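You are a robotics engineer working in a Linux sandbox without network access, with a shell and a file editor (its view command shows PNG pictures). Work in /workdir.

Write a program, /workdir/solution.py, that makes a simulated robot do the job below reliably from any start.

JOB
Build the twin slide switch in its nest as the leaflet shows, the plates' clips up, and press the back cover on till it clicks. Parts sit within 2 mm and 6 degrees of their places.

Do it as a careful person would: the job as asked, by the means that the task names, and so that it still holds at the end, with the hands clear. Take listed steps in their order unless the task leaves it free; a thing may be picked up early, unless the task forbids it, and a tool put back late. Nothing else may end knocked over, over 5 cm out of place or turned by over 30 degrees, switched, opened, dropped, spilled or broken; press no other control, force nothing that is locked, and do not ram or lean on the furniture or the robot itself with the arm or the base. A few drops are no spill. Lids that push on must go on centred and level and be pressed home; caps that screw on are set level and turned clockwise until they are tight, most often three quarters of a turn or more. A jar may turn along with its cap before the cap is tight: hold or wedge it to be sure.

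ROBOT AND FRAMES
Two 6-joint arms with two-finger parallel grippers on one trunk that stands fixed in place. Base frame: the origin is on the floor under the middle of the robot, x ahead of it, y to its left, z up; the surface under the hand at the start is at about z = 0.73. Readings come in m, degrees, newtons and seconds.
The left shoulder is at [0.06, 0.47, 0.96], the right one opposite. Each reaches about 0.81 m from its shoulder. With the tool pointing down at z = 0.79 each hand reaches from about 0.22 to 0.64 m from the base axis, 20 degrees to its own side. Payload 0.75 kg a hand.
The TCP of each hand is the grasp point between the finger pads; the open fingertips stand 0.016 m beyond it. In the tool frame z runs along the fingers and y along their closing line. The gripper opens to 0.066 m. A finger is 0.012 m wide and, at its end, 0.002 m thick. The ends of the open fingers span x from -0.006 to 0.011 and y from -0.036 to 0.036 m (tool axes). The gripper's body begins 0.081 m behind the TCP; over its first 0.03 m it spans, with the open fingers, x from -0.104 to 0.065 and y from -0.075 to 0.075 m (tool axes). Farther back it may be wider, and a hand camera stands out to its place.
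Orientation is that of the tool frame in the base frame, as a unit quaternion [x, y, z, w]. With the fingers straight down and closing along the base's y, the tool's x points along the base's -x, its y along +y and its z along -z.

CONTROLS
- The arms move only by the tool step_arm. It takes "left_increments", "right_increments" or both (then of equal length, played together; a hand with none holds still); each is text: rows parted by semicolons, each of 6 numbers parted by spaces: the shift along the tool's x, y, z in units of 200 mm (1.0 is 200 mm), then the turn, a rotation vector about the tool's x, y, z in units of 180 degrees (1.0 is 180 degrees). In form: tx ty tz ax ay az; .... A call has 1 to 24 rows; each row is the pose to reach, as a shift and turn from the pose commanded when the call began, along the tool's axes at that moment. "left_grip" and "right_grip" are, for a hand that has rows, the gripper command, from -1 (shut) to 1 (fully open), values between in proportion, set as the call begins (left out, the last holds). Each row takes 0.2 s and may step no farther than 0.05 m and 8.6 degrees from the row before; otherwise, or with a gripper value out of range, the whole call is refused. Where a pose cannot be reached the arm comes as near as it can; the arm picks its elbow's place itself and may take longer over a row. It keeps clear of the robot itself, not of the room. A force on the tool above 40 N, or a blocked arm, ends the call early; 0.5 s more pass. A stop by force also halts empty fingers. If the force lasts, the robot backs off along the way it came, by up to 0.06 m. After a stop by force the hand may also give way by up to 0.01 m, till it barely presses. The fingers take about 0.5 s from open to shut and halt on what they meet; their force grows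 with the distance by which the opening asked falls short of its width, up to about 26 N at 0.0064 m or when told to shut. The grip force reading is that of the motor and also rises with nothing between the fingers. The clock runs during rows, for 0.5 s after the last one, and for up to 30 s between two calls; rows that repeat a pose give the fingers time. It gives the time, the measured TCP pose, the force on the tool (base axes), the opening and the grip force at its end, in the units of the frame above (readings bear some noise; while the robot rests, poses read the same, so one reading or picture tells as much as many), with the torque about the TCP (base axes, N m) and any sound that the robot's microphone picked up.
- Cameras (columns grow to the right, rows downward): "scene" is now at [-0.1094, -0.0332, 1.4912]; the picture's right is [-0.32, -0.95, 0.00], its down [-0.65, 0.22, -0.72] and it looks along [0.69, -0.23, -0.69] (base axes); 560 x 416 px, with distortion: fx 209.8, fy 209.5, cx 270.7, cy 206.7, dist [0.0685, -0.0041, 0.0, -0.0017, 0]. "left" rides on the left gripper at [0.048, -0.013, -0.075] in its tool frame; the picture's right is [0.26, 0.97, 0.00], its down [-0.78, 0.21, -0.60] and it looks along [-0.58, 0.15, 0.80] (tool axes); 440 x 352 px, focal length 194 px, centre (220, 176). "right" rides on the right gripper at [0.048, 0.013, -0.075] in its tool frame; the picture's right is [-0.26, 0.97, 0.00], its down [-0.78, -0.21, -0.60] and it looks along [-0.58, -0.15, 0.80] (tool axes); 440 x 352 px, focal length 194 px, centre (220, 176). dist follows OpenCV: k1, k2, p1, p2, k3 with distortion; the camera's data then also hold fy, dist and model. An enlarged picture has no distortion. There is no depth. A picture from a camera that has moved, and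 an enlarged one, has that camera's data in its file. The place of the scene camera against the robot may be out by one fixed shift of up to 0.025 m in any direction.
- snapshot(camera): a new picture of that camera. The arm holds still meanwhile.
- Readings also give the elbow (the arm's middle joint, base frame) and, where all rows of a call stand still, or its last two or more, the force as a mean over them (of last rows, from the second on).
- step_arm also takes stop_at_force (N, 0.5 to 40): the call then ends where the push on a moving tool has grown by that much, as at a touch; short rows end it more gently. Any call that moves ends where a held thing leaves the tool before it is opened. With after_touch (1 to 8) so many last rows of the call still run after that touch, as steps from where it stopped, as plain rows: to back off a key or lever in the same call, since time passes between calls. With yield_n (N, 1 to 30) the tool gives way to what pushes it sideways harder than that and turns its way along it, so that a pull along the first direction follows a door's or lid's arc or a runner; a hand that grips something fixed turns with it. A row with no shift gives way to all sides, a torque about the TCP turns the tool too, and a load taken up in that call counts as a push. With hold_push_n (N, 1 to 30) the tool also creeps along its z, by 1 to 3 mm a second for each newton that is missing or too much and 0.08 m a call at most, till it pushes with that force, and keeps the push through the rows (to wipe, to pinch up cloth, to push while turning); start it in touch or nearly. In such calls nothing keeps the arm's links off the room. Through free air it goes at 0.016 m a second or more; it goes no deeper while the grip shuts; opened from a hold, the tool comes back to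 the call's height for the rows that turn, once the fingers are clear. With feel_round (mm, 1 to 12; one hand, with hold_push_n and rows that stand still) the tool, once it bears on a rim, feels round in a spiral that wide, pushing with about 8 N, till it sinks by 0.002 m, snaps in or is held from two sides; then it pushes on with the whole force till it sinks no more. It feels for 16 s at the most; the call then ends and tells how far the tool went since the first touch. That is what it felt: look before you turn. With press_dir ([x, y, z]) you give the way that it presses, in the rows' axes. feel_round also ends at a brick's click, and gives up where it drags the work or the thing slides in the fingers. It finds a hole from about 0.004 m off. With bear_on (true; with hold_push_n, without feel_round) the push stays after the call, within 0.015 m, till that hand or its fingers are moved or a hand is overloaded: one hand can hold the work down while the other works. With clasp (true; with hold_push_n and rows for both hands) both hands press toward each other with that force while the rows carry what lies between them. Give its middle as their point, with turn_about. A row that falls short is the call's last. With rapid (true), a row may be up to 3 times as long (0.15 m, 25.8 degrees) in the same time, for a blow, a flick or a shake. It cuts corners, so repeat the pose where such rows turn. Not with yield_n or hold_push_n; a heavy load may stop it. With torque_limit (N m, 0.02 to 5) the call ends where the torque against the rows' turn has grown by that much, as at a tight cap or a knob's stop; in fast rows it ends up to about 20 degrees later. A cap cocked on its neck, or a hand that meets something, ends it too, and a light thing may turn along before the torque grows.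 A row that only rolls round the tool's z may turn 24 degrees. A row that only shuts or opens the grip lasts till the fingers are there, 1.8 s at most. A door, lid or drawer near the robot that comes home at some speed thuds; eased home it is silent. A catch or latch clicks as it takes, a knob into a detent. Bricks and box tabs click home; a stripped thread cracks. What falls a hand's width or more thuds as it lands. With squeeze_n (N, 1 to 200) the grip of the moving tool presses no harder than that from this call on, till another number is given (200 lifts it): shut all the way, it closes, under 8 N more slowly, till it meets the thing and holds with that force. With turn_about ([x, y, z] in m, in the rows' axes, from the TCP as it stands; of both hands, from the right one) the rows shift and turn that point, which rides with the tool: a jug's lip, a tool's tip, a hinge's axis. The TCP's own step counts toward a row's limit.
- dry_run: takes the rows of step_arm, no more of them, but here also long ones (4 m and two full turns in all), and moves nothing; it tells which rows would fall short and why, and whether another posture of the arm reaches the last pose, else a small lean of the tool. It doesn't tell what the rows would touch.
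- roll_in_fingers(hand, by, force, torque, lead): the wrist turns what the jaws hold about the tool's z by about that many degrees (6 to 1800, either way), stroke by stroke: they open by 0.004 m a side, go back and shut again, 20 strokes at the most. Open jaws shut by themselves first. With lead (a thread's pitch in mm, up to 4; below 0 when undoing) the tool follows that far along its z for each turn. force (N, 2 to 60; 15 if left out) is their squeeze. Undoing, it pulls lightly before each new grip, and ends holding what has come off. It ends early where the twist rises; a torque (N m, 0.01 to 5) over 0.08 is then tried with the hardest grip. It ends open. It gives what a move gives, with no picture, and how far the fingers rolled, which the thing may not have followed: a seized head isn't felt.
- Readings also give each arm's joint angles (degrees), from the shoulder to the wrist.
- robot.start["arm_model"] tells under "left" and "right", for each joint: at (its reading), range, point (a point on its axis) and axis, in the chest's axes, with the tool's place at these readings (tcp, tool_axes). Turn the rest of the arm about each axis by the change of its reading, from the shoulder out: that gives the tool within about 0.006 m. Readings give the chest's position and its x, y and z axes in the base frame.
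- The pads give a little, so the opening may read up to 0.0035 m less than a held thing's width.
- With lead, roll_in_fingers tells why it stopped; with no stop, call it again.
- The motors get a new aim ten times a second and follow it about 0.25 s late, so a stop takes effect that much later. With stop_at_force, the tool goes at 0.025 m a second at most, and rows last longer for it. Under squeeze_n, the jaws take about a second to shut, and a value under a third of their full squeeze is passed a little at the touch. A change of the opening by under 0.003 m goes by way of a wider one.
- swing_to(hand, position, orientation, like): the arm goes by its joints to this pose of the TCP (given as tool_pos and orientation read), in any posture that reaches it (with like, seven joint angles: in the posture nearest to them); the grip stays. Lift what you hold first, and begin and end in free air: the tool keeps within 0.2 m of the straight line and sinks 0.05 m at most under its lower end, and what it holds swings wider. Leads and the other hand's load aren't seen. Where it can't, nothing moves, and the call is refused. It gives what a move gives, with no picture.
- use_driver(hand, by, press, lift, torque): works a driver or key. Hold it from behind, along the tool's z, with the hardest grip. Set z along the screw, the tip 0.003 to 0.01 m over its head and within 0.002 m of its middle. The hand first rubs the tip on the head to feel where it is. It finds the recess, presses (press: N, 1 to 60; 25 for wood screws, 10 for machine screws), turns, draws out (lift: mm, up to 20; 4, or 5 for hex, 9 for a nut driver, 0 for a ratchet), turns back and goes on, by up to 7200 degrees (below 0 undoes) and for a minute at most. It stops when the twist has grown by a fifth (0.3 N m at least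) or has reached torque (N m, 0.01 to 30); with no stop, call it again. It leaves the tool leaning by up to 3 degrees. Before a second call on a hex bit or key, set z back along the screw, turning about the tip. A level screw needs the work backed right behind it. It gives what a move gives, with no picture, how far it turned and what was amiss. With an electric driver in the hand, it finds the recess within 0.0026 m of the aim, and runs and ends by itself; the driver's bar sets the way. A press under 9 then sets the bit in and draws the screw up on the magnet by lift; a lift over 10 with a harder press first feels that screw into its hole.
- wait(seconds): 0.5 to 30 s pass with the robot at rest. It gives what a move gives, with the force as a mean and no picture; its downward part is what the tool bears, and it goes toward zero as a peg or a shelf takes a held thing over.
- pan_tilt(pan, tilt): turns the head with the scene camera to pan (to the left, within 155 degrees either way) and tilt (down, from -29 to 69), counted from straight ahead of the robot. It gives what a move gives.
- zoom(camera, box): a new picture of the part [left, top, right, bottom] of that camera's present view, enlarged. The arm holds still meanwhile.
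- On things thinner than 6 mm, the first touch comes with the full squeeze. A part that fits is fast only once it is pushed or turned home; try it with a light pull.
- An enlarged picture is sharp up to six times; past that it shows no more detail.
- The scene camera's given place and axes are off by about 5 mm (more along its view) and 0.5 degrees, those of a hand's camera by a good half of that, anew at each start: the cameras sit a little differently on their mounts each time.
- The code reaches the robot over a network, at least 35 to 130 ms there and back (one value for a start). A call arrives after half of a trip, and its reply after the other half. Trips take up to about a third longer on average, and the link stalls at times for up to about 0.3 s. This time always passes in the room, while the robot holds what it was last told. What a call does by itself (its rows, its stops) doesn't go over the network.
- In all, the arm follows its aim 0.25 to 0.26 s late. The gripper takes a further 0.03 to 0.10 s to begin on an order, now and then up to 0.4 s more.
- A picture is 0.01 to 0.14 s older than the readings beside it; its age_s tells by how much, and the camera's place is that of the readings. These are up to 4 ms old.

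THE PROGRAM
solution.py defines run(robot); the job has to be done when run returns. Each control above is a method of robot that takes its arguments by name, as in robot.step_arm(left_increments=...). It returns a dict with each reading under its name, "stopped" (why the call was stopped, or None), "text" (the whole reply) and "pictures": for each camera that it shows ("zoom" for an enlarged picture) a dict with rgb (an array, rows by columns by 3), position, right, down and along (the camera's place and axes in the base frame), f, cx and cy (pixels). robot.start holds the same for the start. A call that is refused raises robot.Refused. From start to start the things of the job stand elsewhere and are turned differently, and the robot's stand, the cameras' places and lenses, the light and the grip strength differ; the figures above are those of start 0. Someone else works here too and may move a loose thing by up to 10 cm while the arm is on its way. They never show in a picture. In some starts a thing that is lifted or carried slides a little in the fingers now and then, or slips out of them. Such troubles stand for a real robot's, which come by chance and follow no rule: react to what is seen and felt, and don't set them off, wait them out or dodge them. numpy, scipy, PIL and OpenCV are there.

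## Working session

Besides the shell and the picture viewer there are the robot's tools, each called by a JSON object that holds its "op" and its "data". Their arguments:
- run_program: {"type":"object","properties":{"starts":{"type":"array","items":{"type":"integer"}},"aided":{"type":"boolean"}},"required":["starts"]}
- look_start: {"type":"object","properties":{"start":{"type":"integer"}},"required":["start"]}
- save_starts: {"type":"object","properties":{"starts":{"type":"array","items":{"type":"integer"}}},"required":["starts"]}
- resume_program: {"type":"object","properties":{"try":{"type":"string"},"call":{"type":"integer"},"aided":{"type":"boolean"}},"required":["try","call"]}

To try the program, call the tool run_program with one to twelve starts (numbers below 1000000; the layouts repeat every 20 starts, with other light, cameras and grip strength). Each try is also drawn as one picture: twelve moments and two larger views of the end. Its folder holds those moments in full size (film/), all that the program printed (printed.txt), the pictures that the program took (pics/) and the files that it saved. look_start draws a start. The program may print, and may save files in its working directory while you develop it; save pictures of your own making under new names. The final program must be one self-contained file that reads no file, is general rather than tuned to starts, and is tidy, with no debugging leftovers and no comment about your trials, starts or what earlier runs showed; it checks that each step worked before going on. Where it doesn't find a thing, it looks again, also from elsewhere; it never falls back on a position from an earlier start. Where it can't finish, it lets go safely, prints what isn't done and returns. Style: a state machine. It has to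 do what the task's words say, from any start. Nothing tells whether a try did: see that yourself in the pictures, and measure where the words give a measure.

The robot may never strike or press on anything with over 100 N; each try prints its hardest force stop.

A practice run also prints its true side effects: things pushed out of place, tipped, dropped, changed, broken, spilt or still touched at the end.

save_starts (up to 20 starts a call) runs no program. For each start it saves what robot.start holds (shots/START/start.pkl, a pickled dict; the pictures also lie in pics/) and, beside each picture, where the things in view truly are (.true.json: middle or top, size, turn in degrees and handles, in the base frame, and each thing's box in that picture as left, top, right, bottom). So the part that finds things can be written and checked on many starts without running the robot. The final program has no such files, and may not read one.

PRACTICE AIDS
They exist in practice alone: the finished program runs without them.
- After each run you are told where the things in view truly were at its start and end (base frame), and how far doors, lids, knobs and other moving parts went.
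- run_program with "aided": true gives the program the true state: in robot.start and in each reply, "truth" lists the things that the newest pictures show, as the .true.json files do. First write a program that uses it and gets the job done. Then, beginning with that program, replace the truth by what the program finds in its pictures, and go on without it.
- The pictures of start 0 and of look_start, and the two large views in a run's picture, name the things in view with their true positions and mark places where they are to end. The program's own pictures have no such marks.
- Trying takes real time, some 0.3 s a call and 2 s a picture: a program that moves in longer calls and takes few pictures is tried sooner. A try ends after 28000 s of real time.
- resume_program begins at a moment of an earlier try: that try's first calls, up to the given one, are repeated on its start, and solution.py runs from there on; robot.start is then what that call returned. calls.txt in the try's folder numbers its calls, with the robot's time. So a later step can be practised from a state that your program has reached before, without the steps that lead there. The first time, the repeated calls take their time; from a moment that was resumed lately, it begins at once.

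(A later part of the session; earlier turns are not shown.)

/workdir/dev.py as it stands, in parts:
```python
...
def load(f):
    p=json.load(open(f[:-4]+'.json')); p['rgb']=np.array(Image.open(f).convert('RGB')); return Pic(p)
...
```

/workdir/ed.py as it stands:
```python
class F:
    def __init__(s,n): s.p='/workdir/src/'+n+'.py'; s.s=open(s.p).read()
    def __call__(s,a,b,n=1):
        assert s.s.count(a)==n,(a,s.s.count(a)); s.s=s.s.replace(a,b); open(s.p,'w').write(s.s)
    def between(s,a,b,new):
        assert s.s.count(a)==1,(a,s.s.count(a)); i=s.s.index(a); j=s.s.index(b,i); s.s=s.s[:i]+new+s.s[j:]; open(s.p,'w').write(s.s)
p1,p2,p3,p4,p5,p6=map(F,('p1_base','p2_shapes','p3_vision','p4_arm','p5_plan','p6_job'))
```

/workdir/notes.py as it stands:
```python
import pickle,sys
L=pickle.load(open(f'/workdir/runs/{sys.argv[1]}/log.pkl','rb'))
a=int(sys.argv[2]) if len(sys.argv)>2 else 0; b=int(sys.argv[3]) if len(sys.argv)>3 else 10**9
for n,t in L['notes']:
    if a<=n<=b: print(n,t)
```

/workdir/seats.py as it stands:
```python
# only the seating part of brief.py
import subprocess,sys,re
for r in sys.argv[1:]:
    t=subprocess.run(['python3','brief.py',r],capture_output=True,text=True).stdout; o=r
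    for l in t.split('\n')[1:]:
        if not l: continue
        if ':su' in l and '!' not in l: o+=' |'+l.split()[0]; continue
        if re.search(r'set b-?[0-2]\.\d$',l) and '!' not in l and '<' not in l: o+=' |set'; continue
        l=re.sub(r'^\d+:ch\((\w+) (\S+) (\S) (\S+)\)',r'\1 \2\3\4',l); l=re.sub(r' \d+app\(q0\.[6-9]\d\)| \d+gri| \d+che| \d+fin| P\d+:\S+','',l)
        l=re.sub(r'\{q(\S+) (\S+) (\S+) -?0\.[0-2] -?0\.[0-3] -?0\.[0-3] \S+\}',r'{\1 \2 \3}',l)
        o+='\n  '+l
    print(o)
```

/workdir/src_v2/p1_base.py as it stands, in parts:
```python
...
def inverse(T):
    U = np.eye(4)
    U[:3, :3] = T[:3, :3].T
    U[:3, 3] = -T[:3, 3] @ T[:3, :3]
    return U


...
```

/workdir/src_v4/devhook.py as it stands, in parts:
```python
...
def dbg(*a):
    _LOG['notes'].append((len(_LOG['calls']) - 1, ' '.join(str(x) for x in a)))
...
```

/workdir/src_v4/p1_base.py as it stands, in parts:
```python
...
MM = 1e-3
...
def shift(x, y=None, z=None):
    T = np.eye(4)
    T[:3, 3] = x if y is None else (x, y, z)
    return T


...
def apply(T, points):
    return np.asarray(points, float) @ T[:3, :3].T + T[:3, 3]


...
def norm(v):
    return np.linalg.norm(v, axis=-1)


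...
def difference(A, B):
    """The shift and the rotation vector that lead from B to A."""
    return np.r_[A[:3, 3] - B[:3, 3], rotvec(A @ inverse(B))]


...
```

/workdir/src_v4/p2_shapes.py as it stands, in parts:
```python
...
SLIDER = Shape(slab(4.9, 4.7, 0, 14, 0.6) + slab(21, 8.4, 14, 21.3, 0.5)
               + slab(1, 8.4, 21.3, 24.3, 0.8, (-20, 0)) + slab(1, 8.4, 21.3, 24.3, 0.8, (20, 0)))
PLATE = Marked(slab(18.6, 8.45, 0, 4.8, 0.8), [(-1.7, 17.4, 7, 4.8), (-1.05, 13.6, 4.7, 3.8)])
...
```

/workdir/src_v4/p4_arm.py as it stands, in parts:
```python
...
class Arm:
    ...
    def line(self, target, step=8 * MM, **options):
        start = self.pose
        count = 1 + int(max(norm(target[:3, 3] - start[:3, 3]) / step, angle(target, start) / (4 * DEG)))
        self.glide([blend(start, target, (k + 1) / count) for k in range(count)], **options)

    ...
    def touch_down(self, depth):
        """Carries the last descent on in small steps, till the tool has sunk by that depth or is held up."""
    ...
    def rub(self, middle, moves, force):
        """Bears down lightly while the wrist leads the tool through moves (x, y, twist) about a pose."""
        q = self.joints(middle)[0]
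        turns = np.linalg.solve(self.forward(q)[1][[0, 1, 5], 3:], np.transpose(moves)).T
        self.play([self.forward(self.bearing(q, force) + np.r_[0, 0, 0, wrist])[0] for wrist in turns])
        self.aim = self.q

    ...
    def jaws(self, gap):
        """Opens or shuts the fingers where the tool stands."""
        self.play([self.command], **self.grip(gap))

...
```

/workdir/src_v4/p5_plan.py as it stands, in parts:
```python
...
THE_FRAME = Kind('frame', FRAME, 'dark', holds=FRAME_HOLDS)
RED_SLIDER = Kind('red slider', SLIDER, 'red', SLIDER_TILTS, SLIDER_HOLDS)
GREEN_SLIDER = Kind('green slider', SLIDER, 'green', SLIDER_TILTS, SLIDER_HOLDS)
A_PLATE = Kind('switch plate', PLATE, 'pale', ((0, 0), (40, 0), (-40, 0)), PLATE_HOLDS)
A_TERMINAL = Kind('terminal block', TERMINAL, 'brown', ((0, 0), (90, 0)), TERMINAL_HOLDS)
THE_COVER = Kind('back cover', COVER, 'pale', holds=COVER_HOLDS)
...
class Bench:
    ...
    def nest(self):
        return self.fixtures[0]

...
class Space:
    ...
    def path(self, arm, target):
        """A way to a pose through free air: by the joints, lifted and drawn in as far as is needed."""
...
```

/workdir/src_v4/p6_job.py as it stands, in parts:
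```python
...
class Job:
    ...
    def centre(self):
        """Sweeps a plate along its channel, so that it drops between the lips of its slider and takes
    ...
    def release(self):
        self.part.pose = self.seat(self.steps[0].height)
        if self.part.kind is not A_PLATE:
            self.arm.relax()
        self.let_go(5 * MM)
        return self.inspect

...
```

```bash
cd /workdir; export OMP_NUM_THREADS=1 OPENBLAS_NUM_THREADS=1; cat > fin.py <<'E'
# final truth offsets (dx,dy,dz mm) from the nominal places, from the last aided truth of each part
import pickle,numpy as np,sys
for r in sys.argv[1:]:
    L=pickle.load(open(f'/workdir/runs/{r}/log.pkl','rb')); last={}
    cov=[x for c in L['calls'][::-1] for x in c[2].get('truth',[]) if 'frame' in x['name']]
    if not cov: continue
    y0=round((cov[0]['centre'][1]*1e3+80)/50)*50-80
    for c in L['calls']:
        for x in c[2].get('truth',[]):
            p=np.round(np.array(x['centre'])*1e3); k=[w for w in('frame','slider','plate','terminal','cover') if w in x['name'] and 'punch' not in x['name']]
            if not k or abs(p[1]-y0)>12 or abs(p[0]-490)>28 or p[2]>790: continue
            x0=490 if k[0] in('frame','cover') else 508 if p[0]>490 else 472
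            last[k[0][0].upper()+('' if x0==490 else 'f' if x0>490 else 'n')]=(int(p[0]-x0),int(p[1]-y0),int(p[2]-dict(frame=756,slider=748,plate=760,terminal=772,cover=763)[k[0]]))
    print(r,' '.join('%s%d,%d%s%s'%(k,v[0],v[1],',%d'%v[2] if v[2] else '','*' if np.linalg.norm(v)>=2 else '') for k,v in sorted(last.items(),key=lambda kv:'FSPTC'.index(kv[0][0]))))
E
python3 fin.py $(ls runs | grep -E '^02[789]')
```

```text
027_start0 F0,0 Sf0,-1 Sn0,1 Pf0,-1 Pn-1,1 Tf0,-1 Tn0,0 C0,0
027_start1 F1,-1 Sf1,-1 Sn0,-4* Pf1,-1 Pn1,-3* Tf0,-1 Tn1,0 C1,-1
027_start14 F1,0 Sf1,-1 Sn1,0 Pf0,-1 Pn1,0 Tf0,0 Tn0,0 C1,0
027_start15 F0,-1 Sf0,0 Sn0,0 Pf0,0 Pn0,0 Tf1,0 Tn1,0 C0,-1
027_start2 F0,0 Sf-1,0,1 Sn0,-1,1 Pf-1,1
027_start3 F0,0 Sf1,1 Sn0,0 Pf0,2* Pn1,0 Tf0,1 Tn1,0 C0,0
027_start4 F1,0 Sf0,1 Sn1,1 Pf1,1 Pn1,1 Tf1,1 Tn1,1 C1,0
027_start6 F1,-1 Sn0,-2* Sf0,0 Pf0,-1 Pn1,-2* Tf1,-1 Tn1,-1 C1,-1
028_start11 F1,0 Sf1,0 Sn1,0 Pf1,0 Pn1,0 Tf1,0 Tn1,0 C1,0
028_start12 F0,0 Sf0,0 Sn0,1 Pf0,0 Pn1,1 Tf1,1 Tn1,0
028_start16 F0,0 Sf1,0 Sn0,1 Pf0,0 Pn1,1 Tf0,0 Tn1,0 C0,0
028_start17 F0,0 Sf0,0 Sn0,0 Pf0,1 Pn0,0 Tf0,0 Tn0,0 C0,0
028_start18 F1,-1 Sf1,-1 Sn1,0 Pf0,-1 Pn1,0 Tf0,-1 Tn1,-1 C1,-1
028_start19 F0,0 Sf0,-1 Sn0,-2* Pf0,-1 Pn1,-2* Tf0,-1 Tn1,0 C0,0
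028_start5 
028_start7 F1,0 Sf0,0 Sn0,0 Pf1,0 Pn1,-1 Tf0,-1 Tn1,0 C1,0
029_start21 F0,0 Sf0,0 Sn0,0 Pf0,0 Pn0,0 Tf0,-1 Tn1,-1 C0,0
029_start22 F1,-1 Sf1,0 Sn0,0 Pf0,0 Pn1,0 Tf0,-1 Tn1,0 C1,-1
029_start25 F1,-1 Sf0,-1 Sn0,0 Pf0,-2* Pn1,-1 Tf1,-1 Tn1,-1 C1,-1
029_start29 F0,0 Sf0,-1 Sn0,0 Pf0,-1 Pn1,0 Tf0,0 Tn1,0 C0,0
029_start32 F1,0 Sf0,0 Sn0,1 Pf0,0 Pn1,1 Tf0,0 Tn1,0 C1,0
029_start36 F1,0 Sf0,0 Sn1,1 Pf0,0 Pn0,1 Tf0,0 Tn1,0 C1,0
029_start37 F0,0 Sf0,-1 Sn0,-3* Pf0,-1 Pn0,-3* Tf0,0 Tn1,-1 C0,0
029_start39 F1,0 Sf1,-1 Sn0,1 Pf1,-1 Pn1,1 Tf1,0 Tn1,0 C1,0
```

```bash
cd /workdir; export OMP_NUM_THREADS=1 OPENBLAS_NUM_THREADS=1; cat > sl.py <<'E'
# slides in the fingers and troubles
import pickle,numpy as np,sys,re,os
for r in sys.argv[1:]:
    if not os.path.exists(f'runs/{r}/log.pkl'): continue
    L=pickle.load(open(f'runs/{r}/log.pkl','rb')); part=st=''; o=''
    for n,t in L['notes']:
        if t.startswith('  part '): part=t.split()[1]
        if t[0]!=' ': st=t.split()[0]
        m=re.match(r'  in hand q (\S+) moved \[(.*)\]',t)
        if m:
            v=np.array(m.group(2).split(),float)
            if np.linalg.norm(v[:3])>2 or np.linalg.norm(v[3:])>6: o+=f' {n}:{part}/{st[:4]}{np.round(v).astype(int).tolist()}'.replace(', ',',')
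        if 'TROUBLE' in t or 'HEARD' in t and 'snap' not in t: o+=f' {n}:!{t.strip()[8:50]}!'
    if o: print(r,o)
E
python3 sl.py $(ls runs | grep -E '^02[6789]')
```

```text
026_start0  394:terminal/ALIG[-1,0,3,1,1,1] 454:!it found no way there; nothing moved! 458:!the hand camera cannot make out the nest! 462:!the hand camera cannot make out the nest!
026_start1  85:red/LIFT[-1,0,-2,1,6,-5] 85:!there is no place for the red slider as it! 86:!there is no place for the red slider as it! 87:!there is no place for the red slider as it! 88:!there is no place for the red slider as it! 89:!there is no place for the red slider as it! 90:!there is no place for the red slider as it! 91:!there is no place for the red slider as it! 92:!there is no place for the red slider as it! 93:!there is no place for the red slider as it! 94:!there is no place for the red slider as it! 95:!there is no place for the red slider as it! 96:!there is no place for the red slider as it! 97:!there is no place for the red slider as it! 98:!there is no place for the red slider as it! 99:!there is no place for the red slider as it! 100:!there is no place for the red slider as it! 101:!there is no place for the red slider as it! 102:!there is no place for the red slider as it! 103:!there is no place for the red slider as it! 104:!there is no place for the red slider as it! 105:!there is no place for the red slider as it! 106:!there is no place for the red slider as it! 107:!there is no place for the red slider as it! 108:!there is no place for the red slider as it! 109:!there is no place for the red slider as it! 110:!there is no place for the red slider as it! 111:!there is no place for the red slider as it! 112:!there is no place for the red slider as it! 113:!there is no place for the red slider as it!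 114:!there is no place for the red slider as it! 115:!there is no place for the red slider as it! 116:!there is no place for the red slider as it! 117:!there is no place for the red slider as it! 137:!it found no way there; nothing moved!
026_start13  162:green/LIFT[-2,0,4,0,4,0] 293:switch/SET_[-2,0,1,1,13,1]
026_start14  49:!the fingers missed the frame! 390:!the hand camera cannot make out the nest! 394:!the hand camera cannot make out the nest!
026_start15  389:!the hand camera cannot make out the nest!
026_start3  226:switch/ALIG[2,1,-3,2,-3,0] 295:switch/SET_[-1,-1,4,-1,1,1] 386:!it found no way there; nothing moved!
026_start6  469:!the hand camera cannot make out the nest! 479:terminal/ALIG[0,0,-3,0,2,-2] 480:!it found no way there; nothing moved!
026_start9  285:switch/ALIG[2,0,-1,-1,0,-1]
027_start0  281:switch/SET_[1,0,-3,0,-7,0]
027_start2  176:switch/LIFT[0,-1,-4,0,-2,-1] 246:!no hand can get at the switch plate! 281:!no hand can get at the switch plate! 290:!no hand can get at the switch plate! 299:!no hand can get at the switch plate! 307:!no hand can get at the switch plate! 340:!no hand can get at the switch plate! 349:!no hand can get at the switch plate! 358:!no hand can get at the switch plate! 367:!no hand can get at the switch plate! 388:!no hand can get at the switch plate! 396:!no hand can get at the switch plate! 430:!no hand can get at the switch plate!
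027_start3  54:frame/SET_[0,0,6,0,-1,0] 394:back/ALIG[1,0,1,0,-6,0]
028_start17  390:back/ALIG[0,0,0,0,-8,0]
028_start5  37:!no hand can get at the frame! 53:!no hand can get at the frame! 66:!no hand can get at the frame! 79:!no hand can get at the frame! 92:!no hand can get at the frame! 105:!no hand can get at the frame! 118:!no hand can get at the frame! 131:!no hand can get at the frame! 144:!no hand can get at the frame! 157:!no hand can get at the frame! 170:!no hand can get at the frame! 183:!no hand can get at the frame! 196:!no hand can get at the frame! 209:!no hand can get at the frame! 222:!no hand can get at the frame! 235:!no hand can get at the frame! 248:!no hand can get at the frame! 261:!no hand can get at the frame! 274:!no hand can get at the frame!
```

```bash
cd /workdir; cat > a_.py <<'E'
from ed import *
p4.between('    def sweep(self','    def jaws(self','''    def shove(self, middle, way, distance):
        """Rubs along a line, from a pose to that distance from it or against a stop before that."""
        self.rub(middle, np.outer(np.minimum(np.arange(7) / 4, 1) * distance, way * (1, 1, 0)), 1.5)

    def sweep(self, middle, way, lead, width, rows):
        """Rubs to and fro along a line in ever shorter strokes. In spite of friction, they end at the lead."""
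        strokes = np.linspace(width, 0, rows - 2) * np.sin(np.arange(1, rows - 1) * np.pi / 4)
        self.rub(middle, np.outer(lead + np.r_[strokes, 0, 0], way * (1, 1, 0)), 1.5)

''')
p6.between('    def centre(self):','    def release(self):','''    def centre(self):
        """Sweeps a plate along its channel, so that it drops between the lips of its slider and takes that along.
        Strokes that die away about the middle between the two stops leave plate, slider and frame in line."""
        arm, self.slider_offset = self.arm, 0.0
        seat = self.seat(self.steps[0].release + min(self.standing, 1))
        middle, way, stops = seat @ self.grasp, seat[:3, 0], []
        arm.sweep(middle, way, 0, 8 * MM, 24)
        dbg('  CENTRE first %.1f at %.1f' % ((self.held - seat)[:3, 3] @ way / MM, self.standing))  #DBG
        for side in (1, -1):
            arm.shove(middle, way, side * 8 * MM)
            stops.append((self.held - seat)[:3, 3] @ way)
            dbg('  CENTRE stop %.1f at %.1f' % (stops[-1] / MM, self.standing))  #DBG
        lead = np.mean(stops)
        for _ in range(4):
            arm.sweep(middle, way, lead, 7.5 * MM, 72)
            off = (self.held - seat)[:3, 3] @ way - np.mean(stops)
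            dbg('  CENTRE off %.1f at %.1f' % (off / MM, self.standing))  #DBG
            if abs(off) < 0.45 * MM:
                break
            lead -= 0.8 * off
        return self.release

''')
p6('''        free_to_slide = step.kind.shape in (SLIDER, PLATE)
        along = self.slider_offset or free_to_slide * apply(inverse(base), self.bench.nest.centre)[0] / 2
        seat = base @ shift(along, step.across * MM, height * MM)
''','''        seat = base @ shift(self.slider_offset, step.across * MM, height * MM)
''')
p6("step, base = self.steps[0], self.base\n        seat = base @","step = self.steps[0]\n        seat = self.base @")
p6('''        step = self.steps[0]
        self.arm.touch_down((self.standing - max(step.height + 0.7 - step.release, -3)) * MM)
        dbg('  FELT', difference(inverse(self.seat(step.release))''','''        self.arm.touch_down((self.standing - self.steps[0].stop) * MM)
        dbg('  FELT', difference(inverse(self.seat(self.steps[0].release))''')
p5.between("# The leaflet's steps","\n\n# ---------------------------------------------------------------- the map",'''# The leaflet's steps, in mm: each part's seat across the nest and over its foot; the heights at which the part
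# enters and is let go; how much higher than that it need not be lowered further, and is still sure to be in;
# how far it may lie off its seat along the channels; how far a fault must move its edges to be believed.
# The nest's y points away from the robot, and a plate's x toward its clip.
Step = namedtuple('Step', 'kind across height entry release stop margin play notice')
STEPS = (Step(THE_FRAME, 0, 15.8, 18.8, 15.8, 0.7, 1.8, 2, 0.65),
         *(Step(kind, across, 5.6, 22.4, 15.5, -3, 1.8, 4, 1.2) for kind, across in ((RED_SLIDER, 18), (GREEN_SLIDER, -18))),
         *(Step(A_PLATE, across, 27.6, 36.4, 27.6, 0.7, 4.5, 1.1, 0.15) for across in (18, -18)),
         *(Step(A_TERMINAL, across, 33, 36.4, 33, 1.3, 1.8, 2, 0.65) for across in (18, -18)),
         Step(THE_COVER, 0, 21.4, 36.4, 22, 0.1, 4.5, np.inf, 0.65))
''')
E
python3 a_.py; ./build.sh dev; grep -n "CENTRE" brief.py; sed -n '/def seats/,/def seat(/p' src/p6_job.py
```

```text
 1680 11320 90234 solution.py
18:    elif t.startswith(' CENTRE'): o+=' c'+t.split()[1]+'@'+t.split()[3]
    def seats(self, height):
        """The poses in which the step's part is right, at some height (mm). A plate follows its slider."""
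        step = self.steps[0]
        seat = self.base @ shift(self.slider_offset, step.across * MM, height * MM)
        return [seat] if step.kind is A_PLATE else [seat, seat @ HALF_TURN]

    def seat(self, height):
```

```bash
cd /workdir; sed -i "s/o+=' c'+t.split()\[1\]+'@'+t.split()\[3\]/o+=' '+t.split()[1][0]+t.split()[2]+'@'+t.split()[4]/" brief.py
```

```text
(no output)
```

{"op": "run_program", "data": {"starts": [1040,2041,3046,4053,5049,6064,7055,8078], "aided": true}}

```text
start 1040: the program ran to its end; ended at 1297 s after 757 calls; force stops 0; side effects: none; picture: runs/030_start1040/film.png
truly, at the start (base frame, m): slide switch frame middle [0.368, 0.173, 0.74], turned 2.0 degrees; green slider middle [0.574, 0.241, 0.738], turned -120.0 degrees; red slider middle [0.54, 0.102, 0.742], turned 35.0 degrees; staked switch plate middle [0.484, -0.096, 0.742], turned -77.0 degrees; terminal block middle [0.473, 0.142, 0.739], turned -177.0 degrees; staked switch plate middle [0.519, -0.105, 0.746], turned -90.0 degrees; terminal block middle [0.592, -0.293, 0.739], turned 67.0 degrees; back cover middle [0.3, -0.075, 0.742], turned -18.0 degrees; nest insert middle [0.465, -0.395, 0.737], turned -94.0 degrees
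truly, at the end (base frame, m): slide switch frame middle [0.49, 0.019, 0.756], turned 90.0 degrees; green slider middle [0.473, 0.021, 0.748], turned -90.0 degrees; red slider middle [0.509, 0.021, 0.748], turned -90.0 degrees; terminal block middle [0.508, 0.02, 0.772], turned 90.0 degrees; terminal block middle [0.473, 0.02, 0.772], turned 90.0 degrees; back cover middle [0.49, 0.019, 0.763], turned 90.0 degrees; die spring middle [0.46, -0.695, 0.752], turned -90.0 degrees; nest insert middle [0.465, -0.395, 0.737], turned -94.0 degrees; die spring middle [0.46, -0.76, 0.752], turned -90.0 degrees
no hand can get at the switch plate
The switch is built and its cover has clicked home.

start 2041: the program ran to its end; ended at 948 s after 506 calls; force stops 0; side effects: none; picture: runs/030_start2041/film.png
truly, at the start (base frame, m): slide switch frame middle [0.346, 0.13, 0.74], turned 150.0 degrees; green slider middle [0.552, 0.124, 0.742], turned 116.0 degrees; red slider middle [0.563, 0.062, 0.742], turned 144.0 degrees; staked switch plate middle [0.471, -0.005, 0.746], turned -90.0 degrees; terminal block middle [0.407, -0.139, 0.739], turned 132.0 degrees; staked switch plate middle [0.509, -0.01, 0.743], turned -91.0 degrees; terminal block middle [0.401, 0.051, 0.739], turned -10.0 degrees; back cover middle [0.527, -0.148, 0.742], turned -122.0 degrees; leaflet middle [0.711, 0.147, 0.863], turned -96.0 degrees; nest insert middle [0.465, -0.295, 0.737], turned -94.0 degrees; guide pillar middle [0.65, -0.24, 0.78], turned -90.0 degrees; guide pillar middle [0.65, -0.28, 0.78], turned -90.0 degrees
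truly, at the end (base frame, m): slide switch frame middle [0.491, 0.12, 0.756], turned 90.0 degrees; green slider middle [0.472, 0.121, 0.748], turned 90.0 degrees; red slider middle [0.508, 0.119, 0.748], turned 90.0 degrees; staked switch plate middle [0.508, 0.119, 0.76], turned -90.0 degrees; terminal block middle [0.472, 0.119, 0.772], turned 90.0 degrees; terminal block middle [0.509, 0.119, 0.772], turned 90.0 degrees; back cover middle [0.491, 0.12, 0.763], turned 90.0 degrees; die spring middle [0.46, -0.595, 0.752], turned -90.0 degrees; die spring middle [0.46, -0.66, 0.752], turned -90.0 degrees; punch plate middle [0.56, -0.635, 0.743], turned -87.0 degrees; nest insert middle [0.465, -0.295, 0.737], turned -94.0 degrees
the switch plate does not sit right yet
the switch plate does not sit right yet
the switch plate does not sit right yet
The switch is built and its cover has clicked home.

start 3046: the program ran to its end; ended at 1311 s after 638 calls; force stops 0; side effects: none; picture: runs/030_start3046/film.png
truly, at the start (base frame, m): slide switch frame middle [0.379, -0.151, 0.74], turned 7.0 degrees; green slider middle [0.486, 0.077, 0.745], turned -30.0 degrees; red slider middle [0.554, 0.188, 0.742], turned 102.0 degrees; staked switch plate middle [0.481, -0.049, 0.743], turned -83.0 degrees; terminal block middle [0.365, -0.244, 0.739], turned -30.0 degrees; staked switch plate middle [0.518, -0.046, 0.746], turned -92.0 degrees; terminal block middle [0.363, 0.069, 0.739], turned 139.0 degrees; back cover middle [0.502, -0.206, 0.742], turned -103.0 degrees; nest insert middle [0.465, -0.345, 0.737], turned -94.0 degrees; guide pillar middle [0.65, -0.29, 0.78], turned -90.0 degrees; guide pillar middle [0.65, -0.33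, 0.78], turned -90.0 degrees
truly, at the end (base frame, m): slide switch frame middle [0.491, 0.069, 0.756], turned 90.0 degrees; green slider middle [0.472, 0.068, 0.748], turned -90.0 degrees; red slider middle [0.508, 0.069, 0.748], turned 90.0 degrees; terminal block middle [0.473, 0.069, 0.772], turned -90.0 degrees; terminal block middle [0.508, 0.069, 0.772], turned -90.0 degrees; back cover middle [0.491, 0.069, 0.763], turned 90.0 degrees; die spring middle [0.46, -0.645, 0.752], turned -90.0 degrees; die spring middle [0.46, -0.71, 0.752], turned -90.0 degrees; nest insert middle [0.465, -0.345, 0.737], turned -94.0 degrees
the switch plate does not sit right yet
the switch plate does not sit right yet
the switch plate does not sit right yet
the switch plate does not sit right yet
the switch plate does not sit right yet
The switch is built and its cover has clicked home.

start 4053: the program ran to its end; ended at 842 s after 480 calls; force stops 0; side effects: none; picture: runs/030_start4053/film.png
truly, at the start (base frame, m): slide switch frame middle [0.505, 0.199, 0.74], turned 163.0 degrees; green slider middle [0.522, 0.133, 0.737], turned 176.0 degrees; red slider middle [0.621, 0.142, 0.742], turned 97.0 degrees; staked switch plate middle [0.485, -0.059, 0.738], turned -92.0 degrees; terminal block middle [0.304, 0.043, 0.739], turned -94.0 degrees; staked switch plate middle [0.519, -0.055, 0.746], turned -90.0 degrees; terminal block middle [0.385, 0.086, 0.739], turned 41.0 degrees; back cover middle [0.589, -0.169, 0.742], turned -39.0 degrees
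truly, at the end (base frame, m): slide switch frame middle [0.491, 0.07, 0.756], turned -90.0 degrees; green slider middle [0.472, 0.071, 0.748], turned -90.0 degrees; red slider middle [0.509, 0.069, 0.748], turned -90.0 degrees; staked switch plate middle [0.509, 0.069, 0.76], turned -90.0 degrees; terminal block middle [0.473, 0.069, 0.772], turned -90.0 degrees; staked switch plate middle [0.472, 0.07, 0.76], turned -90.0 degrees; terminal block middle [0.509, 0.07, 0.772], turned 90.0 degrees; back cover middle [0.491, 0.07, 0.763], turned 90.0 degrees; die spring middle [0.46, -0.645, 0.752], turned -90.0 degrees; die spring middle [0.46, -0.71, 0.752], turned -90.0 degrees; nest insert middle [0.465, -0.345, 0.737], turned -94.0 degrees
The switch is built and its cover has clicked home.

start 5049: the program ran to its end; ended at 877 s after 344 calls; force stops 0; side effects: none; picture: runs/030_start5049/film.png
truly, at the start (base frame, m): slide switch frame middle [0.376, 0.111, 0.74], turned -35.0 degrees; green slider middle [0.605, 0.135, 0.742], turned 59.0 degrees; red slider middle [0.416, 0.286, 0.742], turned 38.0 degrees; staked switch plate middle [0.487, -0.056, 0.738], turned -87.0 degrees; terminal block middle [0.582, -0.1, 0.739], turned 24.0 degrees; staked switch plate middle [0.519, -0.055, 0.746], turned -90.0 degrees; terminal block middle [0.355, -0.004, 0.739], turned 138.0 degrees; back cover middle [0.379, -0.095, 0.742], turned -151.0 degrees; nest insert middle [0.465, -0.345, 0.737], turned -94.0 degrees; guide pillar middle [0.65, -0.29, 0.78], turned -90.0 degrees; guide pillar middle [0.65, -0.33, 0.78], turned -90.0 degrees
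truly, at the end (base frame, m): slide switch frame middle [0.49, 0.07, 0.756], turned 90.0 degrees; green slider middle [0.605, 0.135, 0.742], turned 59.0 degrees; red slider middle [0.508, 0.071, 0.749], turned 90.0 degrees; staked switch plate middle [0.487, -0.056, 0.738], turned -87.0 degrees; terminal block middle [0.582, -0.1, 0.739], turned 24.0 degrees; staked switch plate middle [0.519, -0.055, 0.746], turned -90.0 degrees; terminal block middle [0.355, -0.004, 0.739], turned 138.0 degrees; back cover middle [0.379, -0.095, 0.742], turned -151.0 degrees; die spring middle [0.46, -0.645, 0.752], turned -90.0 degrees; die spring middle [0.46, -0.71, 0.752], turned -90.0 degrees; nest insert middle [0.465, -0.345, 0.737], turned -94.0 degrees
Not done: seating the green slider, seating the switch plate, seating the switch plate, seating the terminal block, seating the terminal block, seating the back cover, pressing the cover home

start 6064: the program ran to its end; ended at 661 s after 383 calls; force stops 0; side effects: none; picture: runs/030_start6064/film.png
truly, at the start (base frame, m): slide switch frame middle [0.384, -0.095, 0.74], turned 30.0 degrees; green slider middle [0.415, 0.011, 0.742], turned -104.0 degrees; red slider middle [0.554, -0.111, 0.742], turned 22.0 degrees; staked switch plate middle [0.471, -0.205, 0.746], turned -90.0 degrees; terminal block middle [0.618, -0.194, 0.739], turned -88.0 degrees; staked switch plate middle [0.519, -0.205, 0.746], turned -90.0 degrees; terminal block middle [0.379, -0.21, 0.739], turned -109.0 degrees; back cover middle [0.484, -0.356, 0.742], turned -154.0 degrees; nest insert middle [0.465, -0.495, 0.737], turned -94.0 degrees; leaflet middle [0.747, -0.124, 0.863], turned -89.0 degrees
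truly, at the end (base frame, m): slide switch frame middle [0.491, -0.08, 0.756], turned 90.0 degrees; green slider middle [0.472, -0.08, 0.748], turned -90.0 degrees; staked switch plate middle [0.509, -0.079, 0.76], turned -90.0 degrees; terminal block middle [0.472, -0.08, 0.772], turned -90.0 degrees; terminal block middle [0.509, -0.08, 0.772], turned -90.0 degrees; back cover middle [0.491, -0.08, 0.763], turned -90.0 degrees; nest insert middle [0.465, -0.495, 0.737], turned -94.0 degrees; die spring middle [0.46, -0.795, 0.752], turned -90.0 degrees
The switch is built and its cover has clicked home.

start 7055: the program ran to its end; ended at 901 s after 529 calls; force stops 0; side effects: none; picture: runs/030_start7055/film.png
truly, at the start (base frame, m): slide switch frame middle [0.283, 0.128, 0.74], turned 15.0 degrees; green slider middle [0.554, 0.331, 0.742], turned 149.0 degrees; red slider middle [0.545, 0.15, 0.742], turned -141.0 degrees; staked switch plate middle [0.484, -0.117, 0.738], turned -94.0 degrees; terminal block middle [0.326, -0.151, 0.739], turned -123.0 degrees; staked switch plate middle [0.519, -0.105, 0.746], turned -90.0 degrees; terminal block middle [0.509, -0.219, 0.739], turned 167.0 degrees; back cover middle [0.317, -0.033, 0.742], turned 109.0 degrees; nest insert middle [0.465, -0.395, 0.737], turned -94.0 degrees; guide pillar middle [0.65, -0.34, 0.78], turned -90.0 degrees; guide pillar middle [0.65, -0.38, 0.78], turned -90.0 degrees; staking punch middle [0.65, -0.42, 0.758], turned -90.0 degrees
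truly, at the end (base frame, m): slide switch frame middle [0.489, 0.02, 0.756], turned -90.0 degrees; green slider middle [0.471, 0.02, 0.749], turned 90.0 degrees; red slider middle [0.507, 0.023, 0.749], turned 90.0 degrees; staked switch plate middle [0.313, 0.067, 0.732], turned -180.0 degrees; terminal block middle [0.326, -0.151, 0.739], turned -123.0 degrees; staked switch plate middle [0.507, 0.024, 0.76], turned -90.0 degrees; terminal block middle [0.509, -0.219, 0.739], turned 167.0 degrees; back cover middle [0.317, -0.033, 0.742], turned 109.0 degrees; die spring middle [0.46, -0.695, 0.752], turned -90.0 degrees; nest insert middle [0.465, -0.395, 0.737], turned -94.0 degrees; die spring middle [0.46, -0.76, 0.752], turned -90.0 degrees
the switch plate does not sit right yet
the fingers missed the switch plate
Not done: seating the switch plate, seating the switch plate, seating the terminal block, seating the terminal block, seating the back cover, pressing the cover home

start 8078: the program ran to its end; ended at 869 s after 479 calls; force stops 0; side effects: none; picture: runs/030_start8078/film.png
truly, at the start (base frame, m): slide switch frame middle [0.333, 0.112, 0.74], turned -149.0 degrees; green slider middle [0.511, 0.151, 0.738], turned -176.0 degrees; red slider middle [0.417, 0.084, 0.742], turned -136.0 degrees; staked switch plate middle [0.472, -0.055, 0.746], turned -85.0 degrees; terminal block middle [0.411, -0.001, 0.739], turned -121.0 degrees; staked switch plate middle [0.519, -0.055, 0.746], turned -90.0 degrees; terminal block middle [0.416, -0.131, 0.739], turned -93.0 degrees; back cover middle [0.562, -0.219, 0.742], turned -170.0 degrees; nest insert middle [0.465, -0.345, 0.737], turned -94.0 degrees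; guide pillar middle [0.65, -0.29, 0.78], turned -90.0 degrees; guide pillar middle [0.65, -0.33, 0.78], turned -90.0 degrees
truly, at the end (base frame, m): slide switch frame middle [0.49, 0.069, 0.756], turned 90.0 degrees; green slider middle [0.472, 0.07, 0.748], turned -90.0 degrees; red slider middle [0.508, 0.069, 0.748], turned -90.0 degrees; terminal block middle [0.508, 0.069, 0.772], turned -90.0 degrees; terminal block middle [0.473, 0.069, 0.772], turned -90.0 degrees; back cover middle [0.49, 0.069, 0.763], turned 90.0 degrees; die spring middle [0.46, -0.645, 0.752], turned -90.0 degrees; die spring middle [0.46, -0.71, 0.752], turned -90.0 degrees; nest insert middle [0.465, -0.345, 0.737], turned -94.0 degrees
the switch plate does not sit right yet
The switch is built and its cover has clicked home.
```

```bash
cd /workdir; export OMP_NUM_THREADS=1 OPENBLAS_NUM_THREADS=1; R=$(ls runs | grep ^030); python3 fin.py $R; python3 sl.py $R | cut -c1-400; python3 seats.py $R | grep -E "^030|plate" | cut -c1-260
```

```text
030_start1040 F0,-1 Sf1,1 Sn1,1 Pf0,1 Pn1,0 Tf0,0 Tn1,0 C0,-1
030_start2041 F1,0 Sf0,-1 Sn0,1 Pf0,-1 Pn0,0 Tf1,-1 Tn0,-1 C1,0
030_start3046 F1,-1 Sn0,-2* Sf0,-1 Pf0,-1 Pn1,-2* Tf0,-1 Tn1,-1 C1,-1
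030_start4053 F1,0 Sf1,-1 Sn0,1 Pf1,-1 Pn0,0 Tf1,0 Tn1,-1 C1,0
030_start5049 F0,0 Sf0,1,1
030_start6064 F1,0 Sf1,1 Sn0,0 Pf1,1 Pn1,0 Tf1,0 Tn0,0 C1,0
030_start7055 F-1,0 Sf-1,3,1* Sn-1,0,1 Pf-1,4*
030_start8078 F0,-1 Sf0,-1 Sn0,0 Pf0,-1 Pn1,0 Tf0,-1 Tn1,-1 C0,-1
030_start1040  55:frame/ALIG[1,0,7,0,1,0] 285:!no hand can get at the switch plate!
030_start2041  400:terminal/ALIG[0,0,3,0,-2,0]
030_start7055  197:!the fingers missed the switch plate!
030_start1040 |6:su
  plate 5.5R30 207set b3.7
  plate 2.5L25 233a F3.6 f1.5@0.7 s4.8@1.5 s-1.4@1.1 o0.6@0.3 o-0.3@0.3 260{0.77 1.1 -0.2}
  plate 24.6R15 260app(q0.46) 272!HIGH [1.96 2.59 7.49 0.32 -0.71 0.37]! 273app(q0.31) |276:su
  plate infL51 285!no hand can get at the switch plate! 285rec |287:su
  plate 7.5R0 310set b3.8
  plate 1.1L15 337a F2.1 f1.2@1.4 s4.8@2.1 s-3.8@1.4 o-0.2@1.1 362{0.84 -0.2 -0.8}
030_start2041 |6:su
  plate 0.9L20 173a F3.5 f1.7@2.0 s5.3@2.5 s-2.1@1.4 o-1.0@0.0 o0.7@-0.4 o-0.1@-0.6 203{0.84 1.5 -0.2}
  plate 0.1L5 f0.7@0.8 s3.9@1.1 s-4.5@0.7 o-0.4@0.5 223{0.82 -0.6 -0.4} |set
  plate 0.1L5 271a F1.2 f-1.3@-0.5 s3.1@-0.3 s-4.2@0.6 o-1.4@-0.9 o-0.2@-0.9 300{0.79 -1.2 -0.1}
  plate 0.1L5 f-1.4@0.7 s2.9@0.2 s-3.9@0.7 o-0.8@0.1 o-0.6@-0.0 o-0.2@-0.1 326{0.80 -1.5 0.2}
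  plate 0.1L5 f-1.1@0.2 s2.8@0.3 s-4.2@0.9 o-1.4@0.0 o0.2@-0.3 349{0.80 -0.6 -0.7}
030_start3046 |6:su |set |set
  plate 5.8R20 205set b3.7
  plate 0.9L15 231a F0.6 f1.4@0.5 s3.6@0.9 s-2.3@0.3 o-0.1@0.4 255{0.84 1.3 -0.1}
  plate 1.0L15 f1.0@1.1 s4.0@1.1 s-3.2@1.4 o1.2@0.5 o-0.5@0.9 o0.1@0.8 281{0.84 1.6 -0.2}
  plate 1.0L15 f0.7@0.6 s4.2@1.3 s-1.6@0.8 o0.6@0.6 o-0.2@0.5 304{0.80 1.5 -0.3}
  plate 1.0L15 f0.6@1.1 s4.0@0.8 s-2.8@1.1 o1.4@0.2 o-0.9@-0.2 o-1.9@-0.3 o0.8@-1.0 333{0.80 1.8 -0.4}
  plate 1.0L15 f1.8@0.2 s3.9@0.4 s-2.6@0.3 o0.2@-0.5 353{0.84 0.9 -0.4}
  plate 7.9R0 372set b4.9
  plate 0.3L5 398a F0.7 f0.7@0.4 s4.0@0.7 s-4.2@0.5 o-0.6@0.4 o-0.8@0.4 o0.5@0.4 o0.6@0.4 432{0.82 1.4 -0.1}
  plate 0.3L5 f-0.7@0.3 s3.4@0.7 s-3.6@0.1 o-1.3@-0.0 o0.6@-0.6 o-0.6@-1.2 o0.7@-1.4 462{0.87 0.9 -0.6}
030_start4053 |6:su
  plate 0.4L10 237a F-0.5 f1.2@-1.3 s4.5@-1.3 s-2.7@-1.6 o-0.1@-1.2 260{0.84 1.1 0.0} |set
  plate 0.2L5 299!HIGH [0.5 -1.26 3.7 -0.28 -0.04 -0.06]! 314a F-1.2 f0.2@-1.5 s3.9@-1.1 s-3.0@-1.4 o0.2@-1.6 338{0.71 -0.1 -0.5}
030_start5049 |6:su
030_start6064 |6:su
  plate 1.8R15 170a F1.6 f-1.2@1.1 s1.1@0.9 s-5.0@1.4 o-1.2@1.2 o0.3@1.3 198{0.79 -0.9 0.6}
  plate 6.2R10 215a F0.4 f0.3@-0.1 s4.4@0.2 s-4.2@-0.1 o1.2@-0.7 o-0.5@-0.5 o-0.0@-0.6 244{0.85 0.1 -0.1}
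030_start7055 |6:su
  plate 6.7R30 153a F1.3 f-0.5@1.3 s0.7@1.2 s-4.3@1.6 o0.7@1.4 o-0.6@1.3 o0.3@1.3 184{0.81 -1.6 -0.1}
  plate 3.5L25 197!the fingers missed the switch plate! 197rec |201:su |set |set
  plate 2.8L25 396a F5.4 ~5.4 ~5.6 ~5.7 ~5.1 ~5.5 416a F5.5 ~5.1 ~5.2 ~5.6 ~5.1 ~5.5 436a F5.6 ~5.5 ~5.8 ~5.7 ~5.2 ~5.7 456a F5.6 ~5.2 ~5.5 ~5.7 ~5.5 ~5.3 476a F5.3 ~5.3 ~5.8 ~6.0 ~5.3 ~5.9 496a F5.3 ~5.1 ~5.4 ~5.6 ~5.0 ~5.6 517set b-0.1 527giv
030_start8078 |6:su
  plate 0.9L15 211a F1.2 f-1.0@1.0 s4.5@1.4 s-2.3@1.2 o-0.2@0.8 236{0.81 0.3 -0.6} |set
  plate 0.2L5 281a F1.0 f-0.1@0.5 s4.3@0.8 s-4.6@0.5 o-0.6@0.3 o-0.8@0.4 o0.8@0.5 o0.6@0.5 315{0.76 1.5 0.3}
  plate 0.3L5 f1.0@0.5 s4.8@0.3 s-4.2@0.3 o-0.4@0.3 336{0.86 -0.6 0.1}
```

```bash
cd /workdir; export OMP_NUM_THREADS=1 OPENBLAS_NUM_THREADS=1; python3 brief.py 030_start5049 | cut -c1-420 | head -12; python3 notes.py 030_start5049 | grep -E "found|located|part |pick " | cut -c1-230 | sed -n '1,24p'
```

```text
030_start5049 
6:su
35:ch(frame 0.2 L 10) 35app(q0.79) 41gri 53a F3.2 ~3.2 ~0.8 F0.6 73{q0.60 0.1 0.5 -0.1 -0.0 -0.0 -0.0}
73:ch(red 1.3 L 15) 73app(q0.92) 77gri 88a F-5.3 107{q0.81 -2.0 -0.1 0.0 0.0 0.0 0.0}
107:ch(green 12.0 L 35) 107app(q0.81) 110app(q0.86) 114app(q0.82) 118app(q0.85) 122app(q0.82) 126app(q0.86) 130app(q0.81) 134app(q0.86) 138app(q0.81) 142app(q0.85) 146app(q0.82) 150app(q0.87) 154app(q0.82) 158app(q0.86) 162app(q0.82) 166app(q0.86) 170app(q0.82) 174app(q0.85) 178app(q0.82) 182app(q0.85) 186app(q0.83) 190app(q0.85) 194app(q0.82) 198app(q0.86) 202app(q0.82) 206app(q0.86) 210app(q0.83) 214app(q0.87) 218a
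19   found nes[496  66 739] rac[501 -60 737] hol[500 296 738] bac[ 386 -101  743] fra[382 106 740] ter[362  -9 739] ter[ 589 -105  739] red[422 282 742] gre[612 131 742] swi[482 -60 751] swi[521 -60 751]
35   part frame pick cost 0.2 left lean 10 (on part 10) width 54 open 66 q [-44.  42.  89. -13.  48. -93.]
41   located q 0.79 [380.1 107.2 740.6] yaw 148 tilt 0 options 0.73/0.80 0.79/0.79
41   pick cost 0.3 left lean 10 (on part 10) width 54 open 66 q [-44.  41.  90. -13.  47. -96.]
44     near 0.67 far 0.70 apart 0.11 [-0.05  0.04 -0.04  0.53  0.93  0.04]
51     near 0.71 far 0.71 apart 0.01 [-0.    0.01  0.01 -0.09 -0.01 -0.03]
55     near 0.69 far 0.71 apart 0.07 [ 0.01  0.    0.14 -0.26 -0.42 -0.07]
61     near 0.67 far 0.69 apart 0.05 [-0.01  0.    0.13 -0.23 -0.28 -0.06]
73     near 0.60 far 0.63 apart 0.19 [ 0.04 -0.09 -0.17 -1.48  0.59 -0.04]
73   part red slider pick cost 1.3 left lean 15 (on part 25) width 17 open 29 q [-35.  29. 113.  25.  35. -97.]
77   located q 0.92 [421.3 283.9 742.9] yaw -138 tilt 41 options 0.85/0.92 0.63/0.63 0.85/0.92
77   pick cost 1.5 left lean 16 (on part 25) width 17 open 29 q [ -36.   29.  114.   27.   35. -102.]
80     near 0.85 far 0.85 apart 0.01 [-0.01  0.03  0.02  0.31 -0.01  0.16]
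87     near 0.79 far 0.81 apart 0.03 [ 0.05 -0.01 -0.12 -0.06  0.03 -0.01]
90     near 0.71 far 0.76 apart 0.08 [ 0.27 -0.01 -0.32  0.13  1.24  0.08]
96     near 0.63 far 0.92 apart 0.28 [ 0.43 -0.1  -1.26 -0.15 -0.22  0.14]
107     near 0.81 far 0.81 apart 0.82 [ 0.1  -1.29  1.06 -0.91  0.96  0.03]
107   part green slider pick cost 12.0 left lean 35 (on part 35) width 42 open 54 q [-32.  52.  72.  -1.  19.  -2.]
110   located q 0.81 [611.1 131.4 742.9] yaw 63 tilt 0 options 0.78/0.85 0.81/0.81 0.20/0.27
110   pick cost 9.1 left lean 35 (on part 35) width 42 open 54 q [-33.  52.  74.   9.  18. 165.]
114   located q 0.86 [609.7 131.7 742. ] yaw 61 tilt 0 options 0.83/0.90 0.86/0.86 0.51/0.58
114   pick cost 11.5 left lean 30 (on part 30) width 42 open 54 q [-32.  54.  67.   3.  28.  -8.]
118   located q 0.82 [611.5 131.5 742.8] yaw 63 tilt 0 options 0.78/0.85 0.82/0.82 0.20/0.27
118   pick cost 9.1 left lean 35 (on part 35) width 42 open 54 q [-33.  52.  74.   9.  18. 164.]
```

```bash
cd /workdir; export OMP_NUM_THREADS=1 OPENBLAS_NUM_THREADS=1; python3 ch.py 030_start7055 150 260 far; python3 notes.py 030_start7055 | awk '$1>=184 && $1<=262' | grep -vE "learn|bias|near |fixture|sink" | cut -c1-250
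```

```text
030_start7055  |150 F0@56 S0@49 |152 CARR |153 P0@89 ALIG |158 P1@75 |159 P1@73 |160 P2@73 |161 INSE |162 P1@89 |163 P0@69 |164 P1@68 |165 S0@48 P0@63 |166 S0@49 P0@62 |167 S1@48 P2@61 |168 S2@48 P3@61 CENT |169 S1@49 P1@61 |170 F-1@57 S-1@49 P0@61 |171 F1@57 S4@49 P4@62/2 |172 F1@56 S4@48 P4@61 |173 F0@56 S3@49/2 P3@61 |174 S1@49/2 P1@61 |175 S3@48 P4@61 |176 S3@49 P3@61 |177 S2@49/2 |178 S3@48 P4@61 |179 P3@61 |180 S2@48 P2@61 RELE |181 S2@49 P2@60 |182 S1@49 INSP |184 APPR |190 GRIP |197 F0@58 S2@50 P2@62 RECO |200 F0@56 S2@49 P2@60 |201 SURV |210 APPR |214 APPR |217 GRIP |224 LIFT |227 CARR |228 SET_ |237 APPR |243 GRIP |250 LIFT |253 CARR |254 ALIG |259 P1@72 P2@60 |260 P1@72 P2@60
184   frame q 0.64 [-0.02 -0.36 15.8   0.    0.    0.28]
184   SEATED switch plate q 0.81 [-1.58 -0.11 -0.    0.01 -0.01 -0.27]
184 CHOOSE t=340
184   part switch plate pick cost 3.5 left lean 25 (on part 25) width 17 open 29 q [ -38.   63.   46.  -22.   61. -118.]
184 APPROACH t=340
190   located q 0.69 [514.1  20.3 759.8] yaw -90 tilt 0 options 0.60/0.69 -0.09/0.00 -0.27/0.00 -0.20/0.00 -0.15/0.12 0.13/0.25 0.10/0.37 0.11/0.31 0.20/0.47
190   pick cost 3.5 left lean 25 (on part 25) width 17 open 29 q [ -38.   63.   45.  -22.   61. -118.]
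190 GRIP t=360
193   low look q 0.82 [-0.05 -0.18  0.26  0.02 -0.07  0.13]
195   lower_to miss [-1.56  1.26  0.04  0.26  0.24  0.  ] q [ -38.   62.   46.  -21.   61. -118.] travel [-0.25  2.64 -1.4   0.78 -0.79 -0.6 ]
197   gap 20.5 of 16.9
197 TROUBLE the fingers missed the switch plate
197 RECOVER t=372
201 SURVEY t=377
210   found nes[497  19 739] rac[ 504 -106  737] hol[504 249 738] fra[496  19 756] red[515  19 748] gre[478  19 748] bac[321 -35 743] ter[ 330 -156  739] ter[ 514 -224  739] swi[ 483 -120  746] swi[683 -60 737]
210 CHOOSE t=387
210   part switch plate pick cost 6.8 right lean 30 (on part 30) width 17 open 29 q [33. 44. 89. 38. 36. 94.]
210 APPROACH t=387
214   located q 0.84 [ 493.1 -117.9  738.3] yaw -93 tilt 0 options 0.49/0.56 -0.20/0.00 0.40/0.67 0.84/0.84 0.64/0.71 0.59/0.59 0.35/0.62
214   pick cost 10.2 right lean 5 (on part 5) width 37 open 49 q [40. 61. 50. -1. 74. 39.]
214 APPROACH t=408
217   located q 0.88 [ 493.3 -118.7  738.4] yaw -94 tilt 0 options 0.80/0.87 -0.11/0.09 0.40/0.67 0.88/0.88 0.61/0.68 0.59/0.59 0.26/0.53
217   pick cost 8.7 right lean 5 (on part 5) width 37 open 49 q [40. 61. 50. -1. 74. 39.]
217 GRIP t=419
220   low look q 0.88 [ 0.06  0.51  0.16 -0.03 -0.02  0.08]
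222   lower_to miss [-1.35 -0.91  1.16  0.06  0.25  0.12] q [40. 60. 50. -1. 74. 39.] travel [ 0.25  2.81 -1.4  -0.73 -0.82  0.6 ]
224   gap 35.9 of 37.2
224 LIFT t=432
227   in hand q 0.90 moved [-0.44 -0.17 -0.2   0.12 -0.13 -0.04] gap 35.9
227 CARRY t=436
228 SET_DOWN t=442
230   in hand q 0.85 moved [-0.03 -0.05  0.04 -0.01  0.12  0.03] gap 35.9
232   lower_to miss [-0.64 -0.78  1.02 -0.08  0.15 -0.1 ] q [ 65.  64.  44.  -2.  68. 152.] travel [-0.25  2.83 -1.6   0.79 -0.71 -0.6 ]
234   FELT bench at -0.2
237 CHOOSE t=451
237   part switch plate pick cost 2.7 left lean 25 (on part 25) width 17 open 29 q [-49.  55.  67. -18.  79. -40.]
237 APPROACH t=451
243   located q 0.80 [322.   70.7 732.4] yaw -179 tilt 0 options 0.72/0.86 0.80/0.80 0.65/0.72
243   pick cost 2.7 left lean 25 (on part 25) width 17 open 29 q [-48.  55.  67. -18.  79. -41.]
243 GRIP t=470
246   low look q 0.78 [ 0.18 -0.02  0.17  0.02  0.02 -0.98]
248   lower_to miss [-1.25  0.79  1.83 -0.14  0.27 -0.03] q [-48.  55.  67. -18.  79. -40.] travel [ 0.25  3.07 -1.4  -0.68 -0.83  0.92]
250   gap 15.2 of 16.9
250 LIFT t=479
253   in hand q 0.85 moved [ 0.09  0.16 -0.26 -0.01 -0.04 -0.03] gap 15.2
253 CARRY t=483
254 ALIGN t=488
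256   in hand q 0.88 moved [-0.02  0.01 -0.02 -0.01  0.01  0.  ] gap 15.2
256   frame q 0.61 [-0.2  -0.38 15.8  -0.   -0.   -0.28]
259   swing end [-0.97  0.66  0.26  0.01  0.14  0.09]
260   lower_to miss [-0.59  0.37 -0.13  0.03  0.1   0.13] q [ -38.   62.   45.  -22.   62. -118.] travel [-0.25  2.53 -1.2   0.77 -0.84 -0.6 ]
262   in hand q 0.81 moved [ 0.02  0.01 -0.01 -0.   -0.    0.  ] gap 15.2
262   frame q 0.74 [-0.2  -0.36 15.8  -0.    0.   -0.06]
262 INSERT t=496
```

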